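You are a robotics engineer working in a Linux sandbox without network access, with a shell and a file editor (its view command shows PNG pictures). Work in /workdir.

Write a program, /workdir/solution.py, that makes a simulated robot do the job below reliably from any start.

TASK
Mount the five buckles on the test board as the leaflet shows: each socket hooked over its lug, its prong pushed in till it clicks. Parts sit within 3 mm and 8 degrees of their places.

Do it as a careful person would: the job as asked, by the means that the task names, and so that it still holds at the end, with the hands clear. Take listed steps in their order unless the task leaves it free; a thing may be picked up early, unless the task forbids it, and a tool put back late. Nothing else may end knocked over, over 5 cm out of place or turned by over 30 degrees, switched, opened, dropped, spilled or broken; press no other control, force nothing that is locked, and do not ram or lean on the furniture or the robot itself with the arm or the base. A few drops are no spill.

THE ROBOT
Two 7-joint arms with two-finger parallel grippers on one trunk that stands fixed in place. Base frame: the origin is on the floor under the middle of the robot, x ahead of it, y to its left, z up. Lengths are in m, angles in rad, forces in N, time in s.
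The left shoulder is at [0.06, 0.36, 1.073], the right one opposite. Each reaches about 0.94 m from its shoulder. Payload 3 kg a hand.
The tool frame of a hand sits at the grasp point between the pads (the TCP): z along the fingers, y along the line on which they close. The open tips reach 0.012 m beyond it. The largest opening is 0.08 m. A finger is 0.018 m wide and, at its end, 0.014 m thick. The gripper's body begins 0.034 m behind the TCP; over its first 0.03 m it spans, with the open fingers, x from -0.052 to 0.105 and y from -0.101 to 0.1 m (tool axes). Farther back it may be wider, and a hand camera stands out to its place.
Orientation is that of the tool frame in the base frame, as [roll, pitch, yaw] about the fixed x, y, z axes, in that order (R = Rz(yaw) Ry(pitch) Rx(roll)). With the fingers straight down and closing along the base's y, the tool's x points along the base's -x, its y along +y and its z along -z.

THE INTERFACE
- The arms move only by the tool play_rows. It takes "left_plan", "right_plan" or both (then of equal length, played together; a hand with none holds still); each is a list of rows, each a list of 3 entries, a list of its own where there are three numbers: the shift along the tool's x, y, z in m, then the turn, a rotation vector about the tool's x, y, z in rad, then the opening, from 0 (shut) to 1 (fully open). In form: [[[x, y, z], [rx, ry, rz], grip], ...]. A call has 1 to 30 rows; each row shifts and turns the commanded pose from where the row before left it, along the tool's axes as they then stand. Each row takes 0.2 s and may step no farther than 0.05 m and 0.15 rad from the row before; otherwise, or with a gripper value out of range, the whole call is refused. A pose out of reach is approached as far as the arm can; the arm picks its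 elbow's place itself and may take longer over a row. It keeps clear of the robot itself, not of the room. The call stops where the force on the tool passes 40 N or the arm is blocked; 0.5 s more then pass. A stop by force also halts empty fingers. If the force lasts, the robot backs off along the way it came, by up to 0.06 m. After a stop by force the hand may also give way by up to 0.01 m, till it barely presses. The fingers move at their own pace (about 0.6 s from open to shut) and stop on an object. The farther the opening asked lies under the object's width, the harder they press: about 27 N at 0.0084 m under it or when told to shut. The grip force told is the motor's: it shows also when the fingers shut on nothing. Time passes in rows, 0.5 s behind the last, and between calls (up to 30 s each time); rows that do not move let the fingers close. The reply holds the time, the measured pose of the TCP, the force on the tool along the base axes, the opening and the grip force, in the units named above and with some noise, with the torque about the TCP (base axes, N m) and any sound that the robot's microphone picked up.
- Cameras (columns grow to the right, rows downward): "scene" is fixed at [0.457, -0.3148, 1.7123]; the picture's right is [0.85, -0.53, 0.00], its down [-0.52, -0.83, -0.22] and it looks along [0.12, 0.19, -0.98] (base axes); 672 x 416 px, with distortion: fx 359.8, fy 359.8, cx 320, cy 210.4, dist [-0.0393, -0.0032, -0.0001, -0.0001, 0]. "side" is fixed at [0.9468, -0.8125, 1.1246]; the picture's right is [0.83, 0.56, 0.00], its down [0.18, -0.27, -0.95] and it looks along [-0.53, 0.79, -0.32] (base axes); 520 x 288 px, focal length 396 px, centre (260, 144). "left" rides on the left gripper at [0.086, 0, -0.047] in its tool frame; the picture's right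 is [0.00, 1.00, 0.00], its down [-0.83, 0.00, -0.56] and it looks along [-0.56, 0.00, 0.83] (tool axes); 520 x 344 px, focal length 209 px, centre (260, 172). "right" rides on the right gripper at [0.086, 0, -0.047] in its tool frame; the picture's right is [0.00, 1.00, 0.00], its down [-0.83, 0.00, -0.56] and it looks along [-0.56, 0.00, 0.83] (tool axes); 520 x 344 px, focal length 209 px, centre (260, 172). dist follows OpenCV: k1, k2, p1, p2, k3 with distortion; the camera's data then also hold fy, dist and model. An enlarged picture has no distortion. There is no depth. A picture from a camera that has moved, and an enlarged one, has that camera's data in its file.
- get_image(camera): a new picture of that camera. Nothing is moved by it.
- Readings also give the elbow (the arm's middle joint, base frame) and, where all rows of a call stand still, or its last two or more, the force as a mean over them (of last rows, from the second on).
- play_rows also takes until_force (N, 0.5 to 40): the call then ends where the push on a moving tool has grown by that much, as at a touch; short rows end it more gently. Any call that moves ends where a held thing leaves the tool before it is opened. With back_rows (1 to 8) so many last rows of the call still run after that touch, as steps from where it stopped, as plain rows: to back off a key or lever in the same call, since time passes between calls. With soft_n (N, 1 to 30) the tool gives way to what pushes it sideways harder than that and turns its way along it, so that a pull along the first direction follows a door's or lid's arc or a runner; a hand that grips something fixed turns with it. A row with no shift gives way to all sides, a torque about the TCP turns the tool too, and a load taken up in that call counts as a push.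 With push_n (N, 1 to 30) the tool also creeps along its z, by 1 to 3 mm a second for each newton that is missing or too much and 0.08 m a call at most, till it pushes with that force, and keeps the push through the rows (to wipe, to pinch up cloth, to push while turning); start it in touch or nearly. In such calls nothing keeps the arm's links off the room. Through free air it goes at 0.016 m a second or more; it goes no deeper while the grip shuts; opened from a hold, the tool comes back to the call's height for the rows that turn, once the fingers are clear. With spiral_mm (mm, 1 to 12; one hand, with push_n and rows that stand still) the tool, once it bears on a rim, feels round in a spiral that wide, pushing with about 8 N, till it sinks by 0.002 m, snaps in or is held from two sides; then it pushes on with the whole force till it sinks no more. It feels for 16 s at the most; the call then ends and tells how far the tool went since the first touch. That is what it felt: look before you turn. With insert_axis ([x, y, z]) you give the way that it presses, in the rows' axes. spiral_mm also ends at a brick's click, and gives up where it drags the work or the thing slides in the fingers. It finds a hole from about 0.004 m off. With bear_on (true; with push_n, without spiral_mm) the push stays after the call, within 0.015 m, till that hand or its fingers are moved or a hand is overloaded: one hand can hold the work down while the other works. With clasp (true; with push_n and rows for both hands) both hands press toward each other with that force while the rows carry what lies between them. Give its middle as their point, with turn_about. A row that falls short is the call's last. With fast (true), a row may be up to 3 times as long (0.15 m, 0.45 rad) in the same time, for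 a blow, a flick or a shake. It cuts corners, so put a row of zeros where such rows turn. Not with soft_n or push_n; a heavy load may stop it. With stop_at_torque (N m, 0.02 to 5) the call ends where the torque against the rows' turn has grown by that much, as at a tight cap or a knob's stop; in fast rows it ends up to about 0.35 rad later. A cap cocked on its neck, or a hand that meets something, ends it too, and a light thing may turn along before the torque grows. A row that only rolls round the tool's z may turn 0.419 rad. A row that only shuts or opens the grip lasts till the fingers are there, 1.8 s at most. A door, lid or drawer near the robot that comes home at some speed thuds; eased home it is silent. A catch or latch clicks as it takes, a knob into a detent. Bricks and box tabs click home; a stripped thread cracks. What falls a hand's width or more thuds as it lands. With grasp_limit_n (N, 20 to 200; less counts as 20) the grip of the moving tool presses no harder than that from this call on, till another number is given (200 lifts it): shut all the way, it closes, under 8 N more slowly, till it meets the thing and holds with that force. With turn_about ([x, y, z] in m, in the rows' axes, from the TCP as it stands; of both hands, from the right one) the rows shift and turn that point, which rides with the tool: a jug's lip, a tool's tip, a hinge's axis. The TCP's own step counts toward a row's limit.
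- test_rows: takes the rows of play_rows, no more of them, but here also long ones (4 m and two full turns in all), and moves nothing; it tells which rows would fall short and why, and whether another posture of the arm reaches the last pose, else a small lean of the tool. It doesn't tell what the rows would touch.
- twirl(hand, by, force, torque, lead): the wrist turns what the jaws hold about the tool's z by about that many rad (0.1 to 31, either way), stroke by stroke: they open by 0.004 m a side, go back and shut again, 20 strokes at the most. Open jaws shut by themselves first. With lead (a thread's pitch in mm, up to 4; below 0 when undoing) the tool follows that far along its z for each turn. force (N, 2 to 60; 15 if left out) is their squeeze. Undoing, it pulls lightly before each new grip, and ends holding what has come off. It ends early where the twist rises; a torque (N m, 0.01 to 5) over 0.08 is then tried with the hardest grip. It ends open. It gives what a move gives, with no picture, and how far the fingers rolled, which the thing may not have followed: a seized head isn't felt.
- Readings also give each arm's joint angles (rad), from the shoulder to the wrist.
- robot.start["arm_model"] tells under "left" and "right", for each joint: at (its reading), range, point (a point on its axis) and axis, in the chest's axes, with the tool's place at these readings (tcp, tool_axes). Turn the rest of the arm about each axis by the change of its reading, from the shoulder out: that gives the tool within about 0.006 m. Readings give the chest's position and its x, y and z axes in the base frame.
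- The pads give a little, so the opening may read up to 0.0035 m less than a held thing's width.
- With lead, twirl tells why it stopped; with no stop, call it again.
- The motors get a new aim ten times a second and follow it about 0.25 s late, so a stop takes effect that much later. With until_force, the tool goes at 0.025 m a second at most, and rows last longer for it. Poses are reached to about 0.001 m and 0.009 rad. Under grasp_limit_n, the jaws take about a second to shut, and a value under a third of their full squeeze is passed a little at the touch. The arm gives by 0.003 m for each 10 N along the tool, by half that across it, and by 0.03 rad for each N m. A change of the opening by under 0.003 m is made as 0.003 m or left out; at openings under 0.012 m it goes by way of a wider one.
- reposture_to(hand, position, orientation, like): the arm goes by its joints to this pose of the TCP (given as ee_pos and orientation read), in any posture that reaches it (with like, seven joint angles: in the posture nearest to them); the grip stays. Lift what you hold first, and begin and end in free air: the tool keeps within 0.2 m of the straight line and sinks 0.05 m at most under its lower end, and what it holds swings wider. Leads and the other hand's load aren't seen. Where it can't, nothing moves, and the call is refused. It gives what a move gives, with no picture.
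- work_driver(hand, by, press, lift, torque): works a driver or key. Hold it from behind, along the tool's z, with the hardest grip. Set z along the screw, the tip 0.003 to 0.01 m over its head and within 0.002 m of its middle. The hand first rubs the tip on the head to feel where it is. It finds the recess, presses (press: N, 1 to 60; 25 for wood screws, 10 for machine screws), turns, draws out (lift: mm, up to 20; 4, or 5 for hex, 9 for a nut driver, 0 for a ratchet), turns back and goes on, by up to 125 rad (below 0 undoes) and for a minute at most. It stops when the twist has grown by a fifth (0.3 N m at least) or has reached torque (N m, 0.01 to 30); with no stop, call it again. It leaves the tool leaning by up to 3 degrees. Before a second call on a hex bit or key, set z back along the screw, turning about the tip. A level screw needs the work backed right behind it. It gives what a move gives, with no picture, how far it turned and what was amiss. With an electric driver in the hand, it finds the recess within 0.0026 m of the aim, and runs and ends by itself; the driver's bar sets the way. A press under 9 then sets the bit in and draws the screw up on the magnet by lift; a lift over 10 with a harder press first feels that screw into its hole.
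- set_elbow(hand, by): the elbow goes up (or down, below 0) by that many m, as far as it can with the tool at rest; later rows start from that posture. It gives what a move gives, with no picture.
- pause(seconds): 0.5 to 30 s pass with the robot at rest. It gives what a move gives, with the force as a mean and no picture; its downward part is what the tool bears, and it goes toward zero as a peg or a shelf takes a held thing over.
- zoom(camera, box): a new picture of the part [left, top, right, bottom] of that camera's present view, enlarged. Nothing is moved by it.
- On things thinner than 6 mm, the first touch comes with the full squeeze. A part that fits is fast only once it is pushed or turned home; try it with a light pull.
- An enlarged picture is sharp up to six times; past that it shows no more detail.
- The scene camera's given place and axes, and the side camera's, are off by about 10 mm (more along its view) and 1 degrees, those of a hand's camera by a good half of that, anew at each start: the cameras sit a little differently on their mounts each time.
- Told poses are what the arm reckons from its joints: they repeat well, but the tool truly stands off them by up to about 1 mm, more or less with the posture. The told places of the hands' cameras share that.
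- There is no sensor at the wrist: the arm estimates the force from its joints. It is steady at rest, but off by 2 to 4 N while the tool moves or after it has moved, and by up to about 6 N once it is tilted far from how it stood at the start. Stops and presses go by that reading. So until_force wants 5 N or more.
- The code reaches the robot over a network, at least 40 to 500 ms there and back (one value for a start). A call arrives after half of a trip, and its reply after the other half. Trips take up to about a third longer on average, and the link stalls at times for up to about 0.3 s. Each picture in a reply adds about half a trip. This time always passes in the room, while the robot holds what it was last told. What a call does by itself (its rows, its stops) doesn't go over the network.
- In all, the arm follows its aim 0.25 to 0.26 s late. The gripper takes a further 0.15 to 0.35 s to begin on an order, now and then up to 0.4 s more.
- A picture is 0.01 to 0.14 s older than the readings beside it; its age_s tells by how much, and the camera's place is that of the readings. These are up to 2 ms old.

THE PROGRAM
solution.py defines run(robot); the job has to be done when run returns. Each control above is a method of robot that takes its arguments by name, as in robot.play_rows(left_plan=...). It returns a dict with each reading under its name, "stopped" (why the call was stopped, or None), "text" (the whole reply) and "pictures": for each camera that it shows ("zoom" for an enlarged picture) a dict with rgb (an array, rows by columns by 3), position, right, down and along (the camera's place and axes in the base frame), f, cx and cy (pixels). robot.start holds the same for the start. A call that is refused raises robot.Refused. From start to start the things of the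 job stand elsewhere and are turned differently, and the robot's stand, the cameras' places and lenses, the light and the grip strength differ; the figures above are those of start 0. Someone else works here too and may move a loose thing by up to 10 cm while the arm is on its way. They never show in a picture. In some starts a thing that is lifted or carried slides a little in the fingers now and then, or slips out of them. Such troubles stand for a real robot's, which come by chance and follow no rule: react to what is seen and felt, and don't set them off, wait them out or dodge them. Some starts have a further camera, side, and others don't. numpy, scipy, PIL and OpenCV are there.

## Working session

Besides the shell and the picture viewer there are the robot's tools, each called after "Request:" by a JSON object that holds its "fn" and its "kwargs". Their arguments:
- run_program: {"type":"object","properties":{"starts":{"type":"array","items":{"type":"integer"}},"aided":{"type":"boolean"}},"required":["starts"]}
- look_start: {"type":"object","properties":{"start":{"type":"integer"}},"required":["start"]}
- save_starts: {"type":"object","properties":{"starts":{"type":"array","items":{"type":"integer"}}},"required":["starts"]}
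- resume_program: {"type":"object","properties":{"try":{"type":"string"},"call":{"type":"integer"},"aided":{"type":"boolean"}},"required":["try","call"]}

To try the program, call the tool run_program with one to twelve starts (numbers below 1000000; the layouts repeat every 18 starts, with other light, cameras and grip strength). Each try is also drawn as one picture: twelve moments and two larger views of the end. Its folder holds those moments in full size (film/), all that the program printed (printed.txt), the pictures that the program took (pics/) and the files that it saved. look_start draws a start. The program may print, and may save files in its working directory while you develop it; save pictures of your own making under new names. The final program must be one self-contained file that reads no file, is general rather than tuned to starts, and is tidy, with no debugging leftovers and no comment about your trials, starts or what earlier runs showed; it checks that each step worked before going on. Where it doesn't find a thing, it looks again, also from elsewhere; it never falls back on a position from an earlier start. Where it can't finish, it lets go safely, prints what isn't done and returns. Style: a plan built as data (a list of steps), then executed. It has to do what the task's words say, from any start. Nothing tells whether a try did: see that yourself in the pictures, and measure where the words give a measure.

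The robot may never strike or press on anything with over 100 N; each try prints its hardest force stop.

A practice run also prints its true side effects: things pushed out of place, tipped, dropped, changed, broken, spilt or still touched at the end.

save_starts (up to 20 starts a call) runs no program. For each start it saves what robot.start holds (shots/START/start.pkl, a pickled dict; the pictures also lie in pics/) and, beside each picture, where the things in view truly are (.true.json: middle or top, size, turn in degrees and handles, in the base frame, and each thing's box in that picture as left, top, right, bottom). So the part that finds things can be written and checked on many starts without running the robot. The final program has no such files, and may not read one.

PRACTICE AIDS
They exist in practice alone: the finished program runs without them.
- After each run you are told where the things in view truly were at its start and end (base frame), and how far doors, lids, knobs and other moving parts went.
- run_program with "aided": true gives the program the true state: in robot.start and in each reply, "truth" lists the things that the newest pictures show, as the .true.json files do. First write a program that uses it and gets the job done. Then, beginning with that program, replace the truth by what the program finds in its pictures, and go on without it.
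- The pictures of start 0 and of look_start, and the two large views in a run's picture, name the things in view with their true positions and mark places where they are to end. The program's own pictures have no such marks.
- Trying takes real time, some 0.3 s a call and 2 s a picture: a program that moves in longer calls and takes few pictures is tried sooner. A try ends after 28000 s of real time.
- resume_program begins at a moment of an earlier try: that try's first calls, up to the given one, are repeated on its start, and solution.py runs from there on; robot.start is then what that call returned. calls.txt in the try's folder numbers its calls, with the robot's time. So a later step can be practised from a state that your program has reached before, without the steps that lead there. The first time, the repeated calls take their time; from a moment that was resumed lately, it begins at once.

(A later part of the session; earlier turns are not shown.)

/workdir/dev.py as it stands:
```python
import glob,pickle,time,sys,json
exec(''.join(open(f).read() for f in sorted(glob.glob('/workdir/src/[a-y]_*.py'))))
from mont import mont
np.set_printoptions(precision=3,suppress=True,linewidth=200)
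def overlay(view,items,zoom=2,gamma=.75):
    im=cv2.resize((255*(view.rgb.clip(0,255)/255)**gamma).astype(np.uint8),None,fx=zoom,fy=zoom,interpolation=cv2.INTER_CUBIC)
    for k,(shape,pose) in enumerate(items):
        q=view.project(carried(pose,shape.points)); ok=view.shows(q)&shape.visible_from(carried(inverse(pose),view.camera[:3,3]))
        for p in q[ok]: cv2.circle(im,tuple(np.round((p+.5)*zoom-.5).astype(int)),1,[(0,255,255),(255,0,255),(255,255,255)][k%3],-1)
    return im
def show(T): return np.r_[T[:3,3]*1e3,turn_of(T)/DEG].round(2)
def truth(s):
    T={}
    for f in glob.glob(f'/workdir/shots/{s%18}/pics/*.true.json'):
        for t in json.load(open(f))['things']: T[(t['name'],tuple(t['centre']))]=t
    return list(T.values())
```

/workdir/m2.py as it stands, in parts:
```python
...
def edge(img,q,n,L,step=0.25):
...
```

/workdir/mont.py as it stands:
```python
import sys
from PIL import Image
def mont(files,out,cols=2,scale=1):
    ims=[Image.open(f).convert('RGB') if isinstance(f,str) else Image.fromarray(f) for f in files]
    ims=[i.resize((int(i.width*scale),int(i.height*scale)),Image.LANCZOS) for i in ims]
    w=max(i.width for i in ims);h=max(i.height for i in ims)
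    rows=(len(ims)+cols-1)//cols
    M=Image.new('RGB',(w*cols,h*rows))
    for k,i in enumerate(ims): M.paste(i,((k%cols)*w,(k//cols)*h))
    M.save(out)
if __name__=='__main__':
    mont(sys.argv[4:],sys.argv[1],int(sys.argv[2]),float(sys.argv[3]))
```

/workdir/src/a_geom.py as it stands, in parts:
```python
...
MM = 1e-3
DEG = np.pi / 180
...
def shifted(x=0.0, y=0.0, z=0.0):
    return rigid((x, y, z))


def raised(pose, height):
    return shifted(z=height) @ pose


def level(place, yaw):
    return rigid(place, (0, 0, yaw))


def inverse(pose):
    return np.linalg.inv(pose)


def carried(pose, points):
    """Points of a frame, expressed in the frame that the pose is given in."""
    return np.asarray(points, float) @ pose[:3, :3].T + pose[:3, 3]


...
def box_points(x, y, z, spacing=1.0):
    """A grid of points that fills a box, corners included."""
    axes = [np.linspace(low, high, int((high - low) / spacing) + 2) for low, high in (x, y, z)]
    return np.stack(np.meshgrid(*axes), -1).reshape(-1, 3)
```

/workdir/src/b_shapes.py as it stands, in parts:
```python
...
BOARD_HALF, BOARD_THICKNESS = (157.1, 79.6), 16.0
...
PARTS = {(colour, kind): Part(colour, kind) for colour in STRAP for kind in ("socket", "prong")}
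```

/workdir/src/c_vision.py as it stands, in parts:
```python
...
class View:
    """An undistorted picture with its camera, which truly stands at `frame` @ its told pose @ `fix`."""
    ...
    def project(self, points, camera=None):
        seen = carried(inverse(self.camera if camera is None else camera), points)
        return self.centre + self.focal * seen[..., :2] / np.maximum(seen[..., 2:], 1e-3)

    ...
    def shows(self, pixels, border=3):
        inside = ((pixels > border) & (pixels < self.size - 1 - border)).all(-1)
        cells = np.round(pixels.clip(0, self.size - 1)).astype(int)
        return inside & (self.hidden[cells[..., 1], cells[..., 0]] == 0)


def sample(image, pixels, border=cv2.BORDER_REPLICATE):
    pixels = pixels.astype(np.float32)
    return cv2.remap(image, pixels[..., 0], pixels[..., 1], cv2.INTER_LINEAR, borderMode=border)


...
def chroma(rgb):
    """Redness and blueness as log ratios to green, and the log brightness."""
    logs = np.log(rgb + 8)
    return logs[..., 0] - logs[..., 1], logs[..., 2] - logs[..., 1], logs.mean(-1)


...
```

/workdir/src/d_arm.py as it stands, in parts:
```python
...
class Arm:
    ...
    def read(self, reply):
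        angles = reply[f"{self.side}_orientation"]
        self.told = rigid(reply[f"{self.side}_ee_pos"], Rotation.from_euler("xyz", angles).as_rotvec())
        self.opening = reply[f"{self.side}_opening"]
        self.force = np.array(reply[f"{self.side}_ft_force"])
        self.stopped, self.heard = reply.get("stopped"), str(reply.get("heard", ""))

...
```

```bash
cd /workdir && for s in 9 17 10 7 14 2; do grep -v "^{" runs/010_start$s/printed.txt | cut -c1-260 | grep -v '^(' ; done; grep '^(' runs/010_start17/printed.txt; awk '{printf "%s %s %s; ",$1,$2,$4}' runs/010_start17/calls.txt; python3 - <<'EOF'
import pickle,numpy as np
from mont import mont
ims=[]
for s in(9,17,7):
    d=pickle.load(open(f'runs/010_start{s}/survey.pkl','rb'))
    ims+=[v['rgb'].astype(np.uint8) for v in d['views']]
mont(ims,'tmp/o.png',3,.62)
EOF
```

```text
cal right [727.79  -5.02 736.33   0.     0.   -44.7 ] [721.09  -7.74 735.84   0.     0.   -44.94] [-0.34 -6.28 -1.37 -0.11  0.5   0.17] 0.8976528
cal left [536.46 302.79 721.34   0.     0.     0.68] [515.56 303.55 735.14   0.     0.     0.05] [-3.58 -6.21 14.01  0.5  -0.19  0.23] 0.95536464
cal right [656.33  -1.28 721.74   0.     0.   -44.93] [650.32  -7.97 734.94   0.     0.   -45.14] [ 1.38 -0.03  5.65 -0.03 -0.1  -0.17] 0.90383756
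cal right [603.75 -39.85 725.     0.     0.   -45.31] [615.89 -43.68 736.41   0.     0.   -44.98] [-5.32  2.58  5.58 -0.32  0.42  0.87] 0.8809172
cal right [ 652.25 -144.7   722.02    0.      0.    -44.57] [ 650.45 -148.79  735.54    0.      0.    -44.81] [ 3.67 -1.29 -3.51  0.02  0.15 -0.07] 0.9401905
cal right [ 580.79 -144.26  730.9     0.      0.    -45.06] [ 579.61 -148.25  735.64    0.      0.    -44.94] [-4.14 -1.01 -4.31 -0.41  0.09  0.19] 0.9351528
(0, -0.24) [  -1.05 -244.45  365.44] [ 565.1   94.5 1036.5]
(-0.22, -0.2) [-159.56 -268.94  364.92] [ 297.5   54.5 1036.2]
(-0.28, 0.04) [-239.71   40.85  364.91] [ 303.9  399.8 1036.3]
(0, 0) [  1.52  -4.91 365.23] [ 546.3  353.2 1036.4]
(0.28, 0.02) [211.27  12.41 364.92] [ 752.4  372.6 1036.2]
(0.28, -0.22) [ 165.57 -190.57  365.94] [ 722.5  159.4 1036.9]
1 3.5 play_rows; 2 8.4 play_rows; 3 12.6 play_rows; 4 13.9 pause; 5 14.2 get_image; 6 21.2 play_rows; 7 22.6 play_rows; 8 23.9 pause; 9 24.2 get_image; 10 31.2 play_rows; 11 33.0 play_rows; 12 34.3 pause; 13 34.6 get_image; 14 36.4 play_rows; 15 37.7 pause; 16 38.0 get_image; 17 40.4 play_rows; 18 41.7 pause; 19 42.0 get_image; 20 44.8 play_rows; 21 47.0 play_rows; 22 48.3 pause; 23 48.6 get_image; 24 55.5 play_rows; 25 57.5 play_rows; 26 58.8 pause; 27 59.1 get_image; 28 66.1 play_rows; 29 69.1 play_rows; 30 70.4 pause; 31 70.7 get_image; 32 73.6 play_rows; 33 74.9 pause; 34 75.2 get_image; 35 77.8 play_rows; 36 79.1 pause; 37 79.4 get_image; 38 82.2 play_rows; 39 83.5 pause; 40 83.8 get_image; 41 84.3 test_rows; 
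```

View /workdir/tmp/o.png

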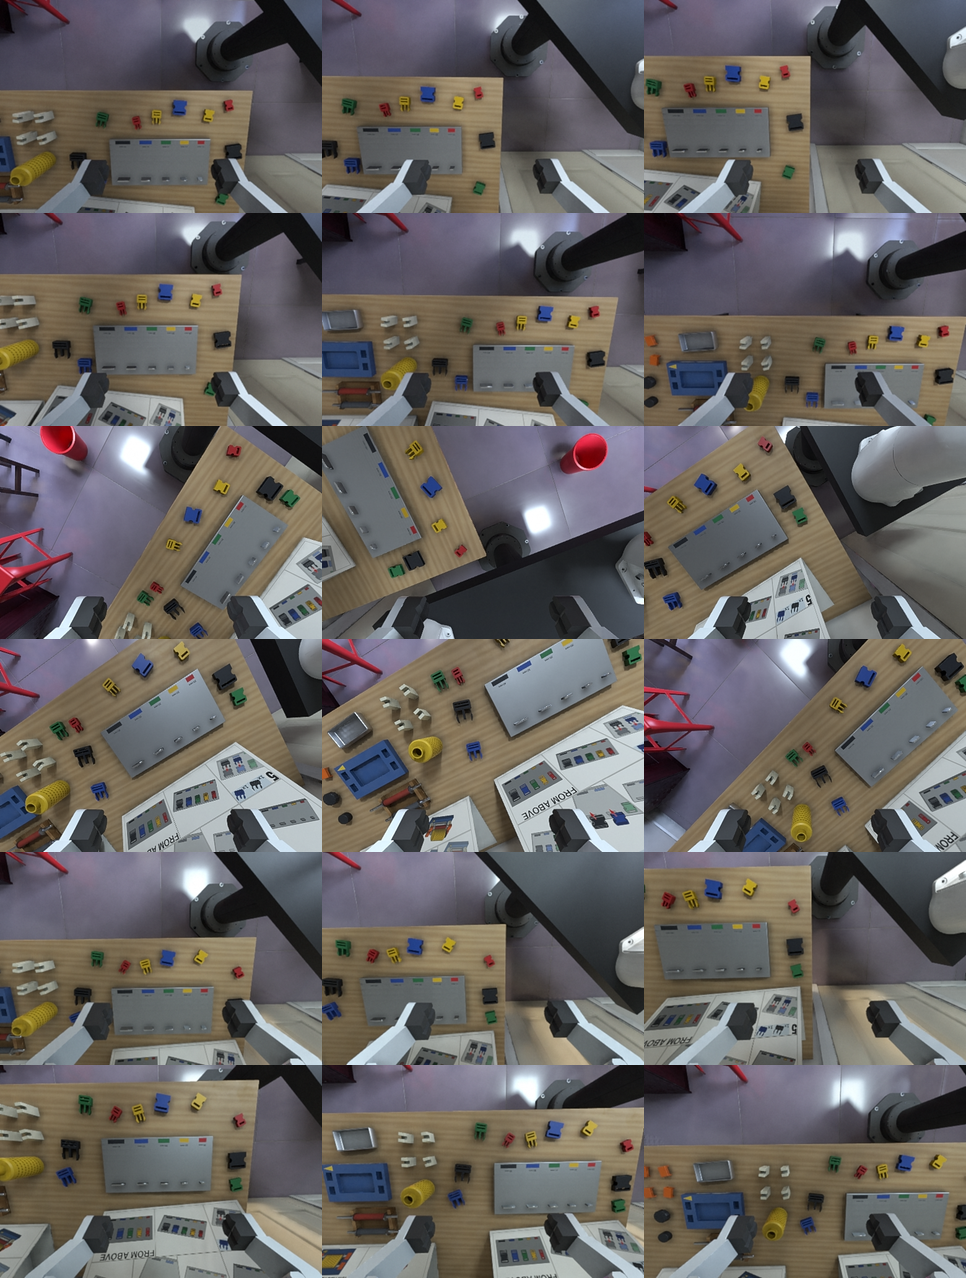

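```bash
cd /workdir && cat > src/e_map.py <<'EOF'
# ---------------------------------------------------------------------------
# What else stands on the table
# ---------------------------------------------------------------------------

TABLE_Z = -BOARD_THICKNESS * MM


def table_mask(view, board):
    """Where a picture has the colour of the table top round the board."""
    smooth = cv2.GaussianBlur(view.rgb, (0, 0), 0.6)
    red, blue, light = chroma(smooth)
    spots = box_points((-0.26, 0.26), (-0.19, 0.1), (TABLE_Z, TABLE_Z), 5 * MM)
    spots = spots[(abs(spots[:, :2]) > np.add(BOARD_HALF, 15) * MM).any(1)]
    pixels = view.project(carried(board, spots))
    pixels = pixels[view.shows(pixels)]
    if len(pixels) < 200:
        return np.zeros(red.shape, np.uint8)
    top = np.median(sample(np.dstack([red, blue, light]), pixels[None])[0], axis=0)
    like = (np.hypot(red - top[0], (blue - top[1]) * 0.7) < 0.12) & (light > top[2] - 1.3) & (view.hidden == 0)
    return cv2.morphologyEx(like.astype(np.uint8), cv2.MORPH_OPEN, np.ones((3, 3)))


class Clutter:
    """A map of the room taken up by things other than the kit.

    A cell counts as free once a camera has seen the table top through it.
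    """

    CELL, LAYER, LAYERS = 4 * MM, 10 * MM, 31
    CORNER, SIZE = (-0.5, -0.42), (270, 200)

    def __init__(self, board):
        self.origin = board @ shifted(*self.CORNER, TABLE_Z)
        self.board = board
        self.seen_through = np.zeros((self.LAYERS, *self.SIZE[::-1]), bool)
        self.distances = self.table = None

    def cells(self, points):
        return carried(inverse(self.origin), points) / [self.CELL, self.CELL, self.LAYER]

    def add(self, view):
        mask = table_mask(view, self.board)
        lens = np.array([[view.focal, 0, view.centre[0]], [0, view.focal, view.centre[1]], [0, 0, 1]])
        for layer in range(self.LAYERS):
            plane = (inverse(view.camera) @ raised(self.origin, layer * self.LAYER))[:3, [0, 1, 3]]
            plane = lens @ plane * [self.CELL, self.CELL, 1]
            depth = plane[2, 0] * np.arange(self.SIZE[0]) + plane[2, 1] * np.arange(self.SIZE[1])[:, None] + plane[2, 2]
            seen = cv2.warpPerspective(mask, plane, self.SIZE, flags=cv2.WARP_INVERSE_MAP | cv2.INTER_NEAREST)
            self.seen_through[layer] |= (seen > 0) & (depth > 30 * MM)

    def finish(self, known):
        """Work out the distances to all but the things with these corners."""
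        ground = self.seen_through[0].astype(np.uint8)
        for corners in known:
            footprint = np.zeros_like(ground)
            cv2.fillConvexPoly(footprint, cv2.convexHull(np.round(self.cells(corners)[:, :2]).astype(np.int32)), 1)
            ground |= cv2.dilate(footprint, np.ones((5, 5)))
        _, labels = cv2.connectedComponents(cv2.morphologyEx(ground, cv2.MORPH_OPEN, np.ones((5, 5))))
        middle = np.round(self.cells(self.board[:3, 3])).astype(int)
        rows, columns = np.nonzero(labels == labels[middle[1], middle[0]])
        behind = np.full_like(rows, self.SIZE[1])
        extent = np.zeros_like(ground)
        cv2.fillConvexPoly(extent, cv2.convexHull(np.int32([np.r_[columns, columns], np.r_[rows, behind]]).T), 1)
        extent = cv2.erode(extent, np.ones((5, 5)))
        feet = cv2.morphologyEx(extent & (1 - ground), cv2.MORPH_OPEN, np.ones((2, 2)))
        from_feet = self.spread(feet)
        self.table = self.spread(1 - extent)
        self.distances = np.array([
            self.spread(~self.seen_through[layer] & (from_feet <= 0.6 * layer * self.LAYER))
            for layer in range(self.LAYERS)])

    def spread(self, mask):
        """Each cell's distance from a mask."""
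        return np.minimum(cv2.distanceTransform((mask == 0).astype(np.uint8), cv2.DIST_L2, 5), 100) * self.CELL

    def lookup(self, layers, points):
        cells = self.cells(points) + [0.5, 0.5, 0]
        column, row, layer = np.floor(cells).astype(int).clip(0, np.array(layers.shape[::-1]) - 1).T
        return layers[layer, row, column], cells[:, 2] < len(layers)

    def clearance(self, points):
        distances, low = self.lookup(self.distances, points)
        return distances[low].min(initial=1.0) - self.CELL / 2

    def from_edge(self, points):
        """How far points lie inside the table's edge."""
        return self.lookup(self.table[None], points)[0].min()
EOF
cat >> dev.py <<'EOF'
def view_of(d):
    v=View.__new__(View); v.__dict__.update(d); return v
def truth_parts(T,z):
    out={}
    for part in PARTS.values():
        for t in T:
            if t['name']=='buckle '+part.kind and abs(t['size'][0]-part.width)<.0015:
                out[part]=level([*t['centre'][:2],z],t['yaw']*DEG)@shifted(0,-part.shape.middle[1])
    return out
def map_picture(c,things=()):
    occ=c.distances==0
    h=np.where(occ.any(0),c.LAYERS-np.argmax(occ[::-1],0),0)
    im=cv2.applyColorMap((np.sqrt(h/31)*255).astype(np.uint8),cv2.COLORMAP_TURBO)[...,::-1].copy()
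    im[h==0]=200; im[(c.table==0)&(h==0)]=90
    im=cv2.resize(im,None,fx=2,fy=2,interpolation=cv2.INTER_NEAREST)
    for L,col in((5,(0,0,0)),(10,(255,255,255))):
        cs,_=cv2.findContours(cv2.resize(occ[L].astype(np.uint8),None,fx=2,fy=2,interpolation=0),cv2.RETR_LIST,cv2.CHAIN_APPROX_NONE); cv2.drawContours(im,cs,-1,col,1)
    for pts in things: cv2.polylines(im,[cv2.convexHull(np.round(c.cells(pts)[:,:2]*2+.5).astype(np.int32))],True,(255,0,255),1)
    return np.ascontiguousarray(im[::-1])
def truth_boxes(T):
    return [carried(level(t['centre'],t['yaw']*DEG),box_points(*[(-s/2,s/2) for s in t['size']],1)) for t in T if 'size' in t and 'buckle' not in t['name']]
EOF
cat > t4.py <<'EOF'
from dev import *
ims=[];ms=[]
for s in(9,17,10,7,14,2):
    d=pickle.load(open(f'runs/010_start{s}/survey.pkl','rb')); board=d['board']
    t=time.time(); c=Clutter(board)
    for v in d['views']: c.add(view_of(v))
    for v in d['cal']:
        v=view_of(v); v.camera=v.told@d['fix']; c.add(v)
    T=truth(s); P=truth_parts(T,board[2,3]-.016)
    known=[carried(p,part.shape.corners) for part,p in P.items()]+[carried(board,box_points((-.158,.158),(-.08,.08),(0,0)))]
    c.finish(known); print(time.time()-t)
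    ims.append(map_picture(c,known+truth_boxes(T)))
    v=view_of(d['views'][4]); m=table_mask(v,board); im=v.rgb.astype(np.uint8); im[m>0]=im[m>0]//2+np.uint8([0,100,100]); ms.append(im)
mont(ims+ms[:3],'tmp/o.png',3,.9)
EOF
python3 t4.py
```

```text
0.23331689834594727
0.1976785659790039
0.19979000091552734
0.19763708114624023
0.1963181495666504
0.1981797218322754
```

View /workdir/tmp/o.png

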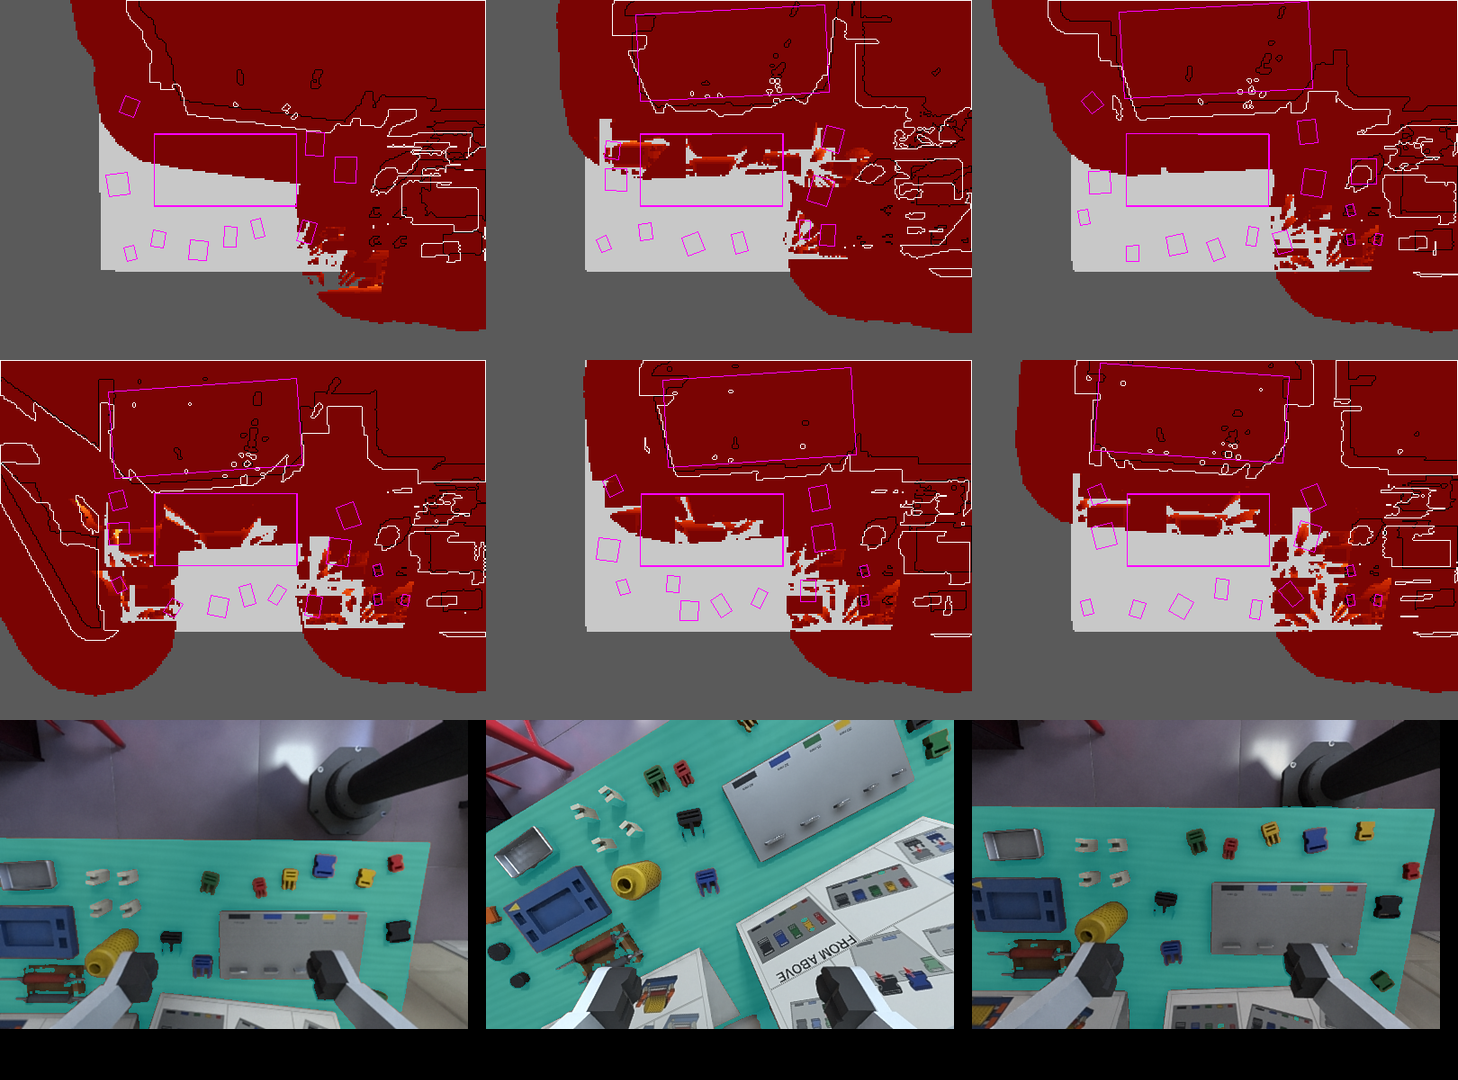

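```bash
cd /workdir && python3 - <<'EOF'
s=open('src/e_map.py').read()
a=s.index('class Clutter'); 
s=s[:a]+'''class Clutter:
    """A map of the room taken up by things other than the kit, in level layers.

    A cell counts as free once a camera has seen the table top through it,
    and so does a cell that has nothing under it to stand on.
    """

    CELL, LAYER, LAYERS = 4 * MM, 10 * MM, 29
    CORNER, SIZE = (-0.5, -0.42), (270, 200)

    def __init__(self, board, views, known):
        """`known` holds the corners of the things that are to be left out."""
        self.origin = board @ shifted(*self.CORNER, TABLE_Z)
        masks = [table_mask(view, board) for view in views]
        seen = [sum(self.laid_out(mask, view, layer) for mask, view in zip(masks, views))
                for layer in range(self.LAYERS)]
        in_sight = sum(self.laid_out(1 - view.hidden, view, 0) for view in views)
        kit = np.zeros_like(in_sight)
        for corners in known:
            cv2.fillConvexPoly(kit, cv2.convexHull(np.round(self.cells(corners)[:, :2]).astype(np.int32)), 1)
        kit = cv2.dilate(kit, np.ones((5, 5)))
        top = self.table_top(((2 * seen[0] >= in_sight) & (seen[0] > 1)) | kit, board)
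        self.to_edge = self.distances_from(1 - top)
        taken = cv2.morphologyEx(top & (seen[0] == 0) & (1 - kit), cv2.MORPH_OPEN, np.ones((2, 2)))
        over_feet = cv2.dilate(taken, np.ones((5, 5)))
        layers = [taken]
        for counts in seen[1:]:
            layers.append(cv2.dilate(layers[-1], np.ones((3, 3))) & over_feet & (counts == 0))
        self.distances = np.array([self.distances_from(layer) for layer in layers])

    def cells(self, points):
        return carried(inverse(self.origin), points) / [self.CELL, self.CELL, self.LAYER]

    def laid_out(self, mask, view, layer):
        """A picture's mask as the camera sees it through one layer."""
        lens = np.array([[view.focal, 0, view.centre[0]], [0, view.focal, view.centre[1]], [0, 0, 1]])
        plane = (inverse(view.camera) @ raised(self.origin, layer * self.LAYER))[:3, [0, 1, 3]]
        plane = lens @ plane * [self.CELL, self.CELL, 1]
        depth = plane[2, 0] * np.arange(self.SIZE[0]) + plane[2, 1] * np.arange(self.SIZE[1])[:, None] + plane[2, 2]
        return cv2.warpPerspective(mask, plane, self.SIZE, flags=cv2.WARP_INVERSE_MAP | cv2.INTER_NEAREST) & (depth > 0)

    def table_top(self, bare, board):
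        """The table's outline, taken to go on behind the board, where things hide it."""
        _, labels = cv2.connectedComponents(cv2.morphologyEx(bare, cv2.MORPH_OPEN, np.ones((5, 5))))
        column, row, _ = np.round(self.cells(board[:3, 3])).astype(int)
        rows, columns = np.nonzero(labels == labels[row, column])
        spots = np.int32([np.r_[columns, columns], np.r_[rows, np.full_like(rows, self.SIZE[1])]]).T
        return cv2.erode(cv2.fillConvexPoly(np.zeros_like(bare), cv2.convexHull(spots), 1), np.ones((3, 3)))

    def distances_from(self, mask):
        return np.minimum(cv2.distanceTransform((mask == 0).astype(np.uint8), cv2.DIST_L2, 5), 100) * self.CELL

    def lookup(self, layers, points):
        cells = np.floor(self.cells(points) + [0.5, 0.5, 0]).astype(int)
        column, row, layer = cells.clip(0, np.array(layers.shape[::-1]) - 1).T
        return layers[layer, row, column][cells[:, 2] < self.LAYERS].min(initial=1.0)

    def clearance(self, points):
        return self.lookup(self.distances, points) - self.CELL / 2

    def inside_edge(self, points):
        return self.lookup(self.to_edge[None], points)
'''
s=s.replace('< 0.12) & (light','< 0.075) & (light')
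open('src/e_map.py','w').write(s)
s=open('dev.py').read().replace('c.table==0','c.to_edge==0')
open('dev.py','w').write(s)
EOF
cat > t4.py <<'EOF'
from dev import *
ims=[];ms=[]
for s in(9,17,10,7,14,2):
    d=pickle.load(open(f'runs/010_start{s}/survey.pkl','rb')); board=d['board']
    t=time.time(); V=[view_of(v) for v in d['views']]
    for v in d['cal']:
        v=view_of(v); v.camera=v.told@d['fix']; V.append(v)
    T=d['truth']+truth(s); P=truth_parts(T,board[2,3]-.016)
    known=[carried(p,part.shape.corners) for part,p in P.items()]+[carried(board,box_points((-.158,.158),(-.08,.08),(0,0)))]
    c=Clutter(board,V,known)
    ims.append(map_picture(c,known+truth_boxes(T)))
    v=view_of(d['views'][4]); m=table_mask(v,board); im=v.rgb.astype(np.uint8); im[m>0]=im[m>0]//2+np.uint8([0,100,100]); ms.append(im)
mont(ims+ms[:3],'tmp/o.png',3,.9)
EOF
python3 t4.py
```

```text
(no output)
```

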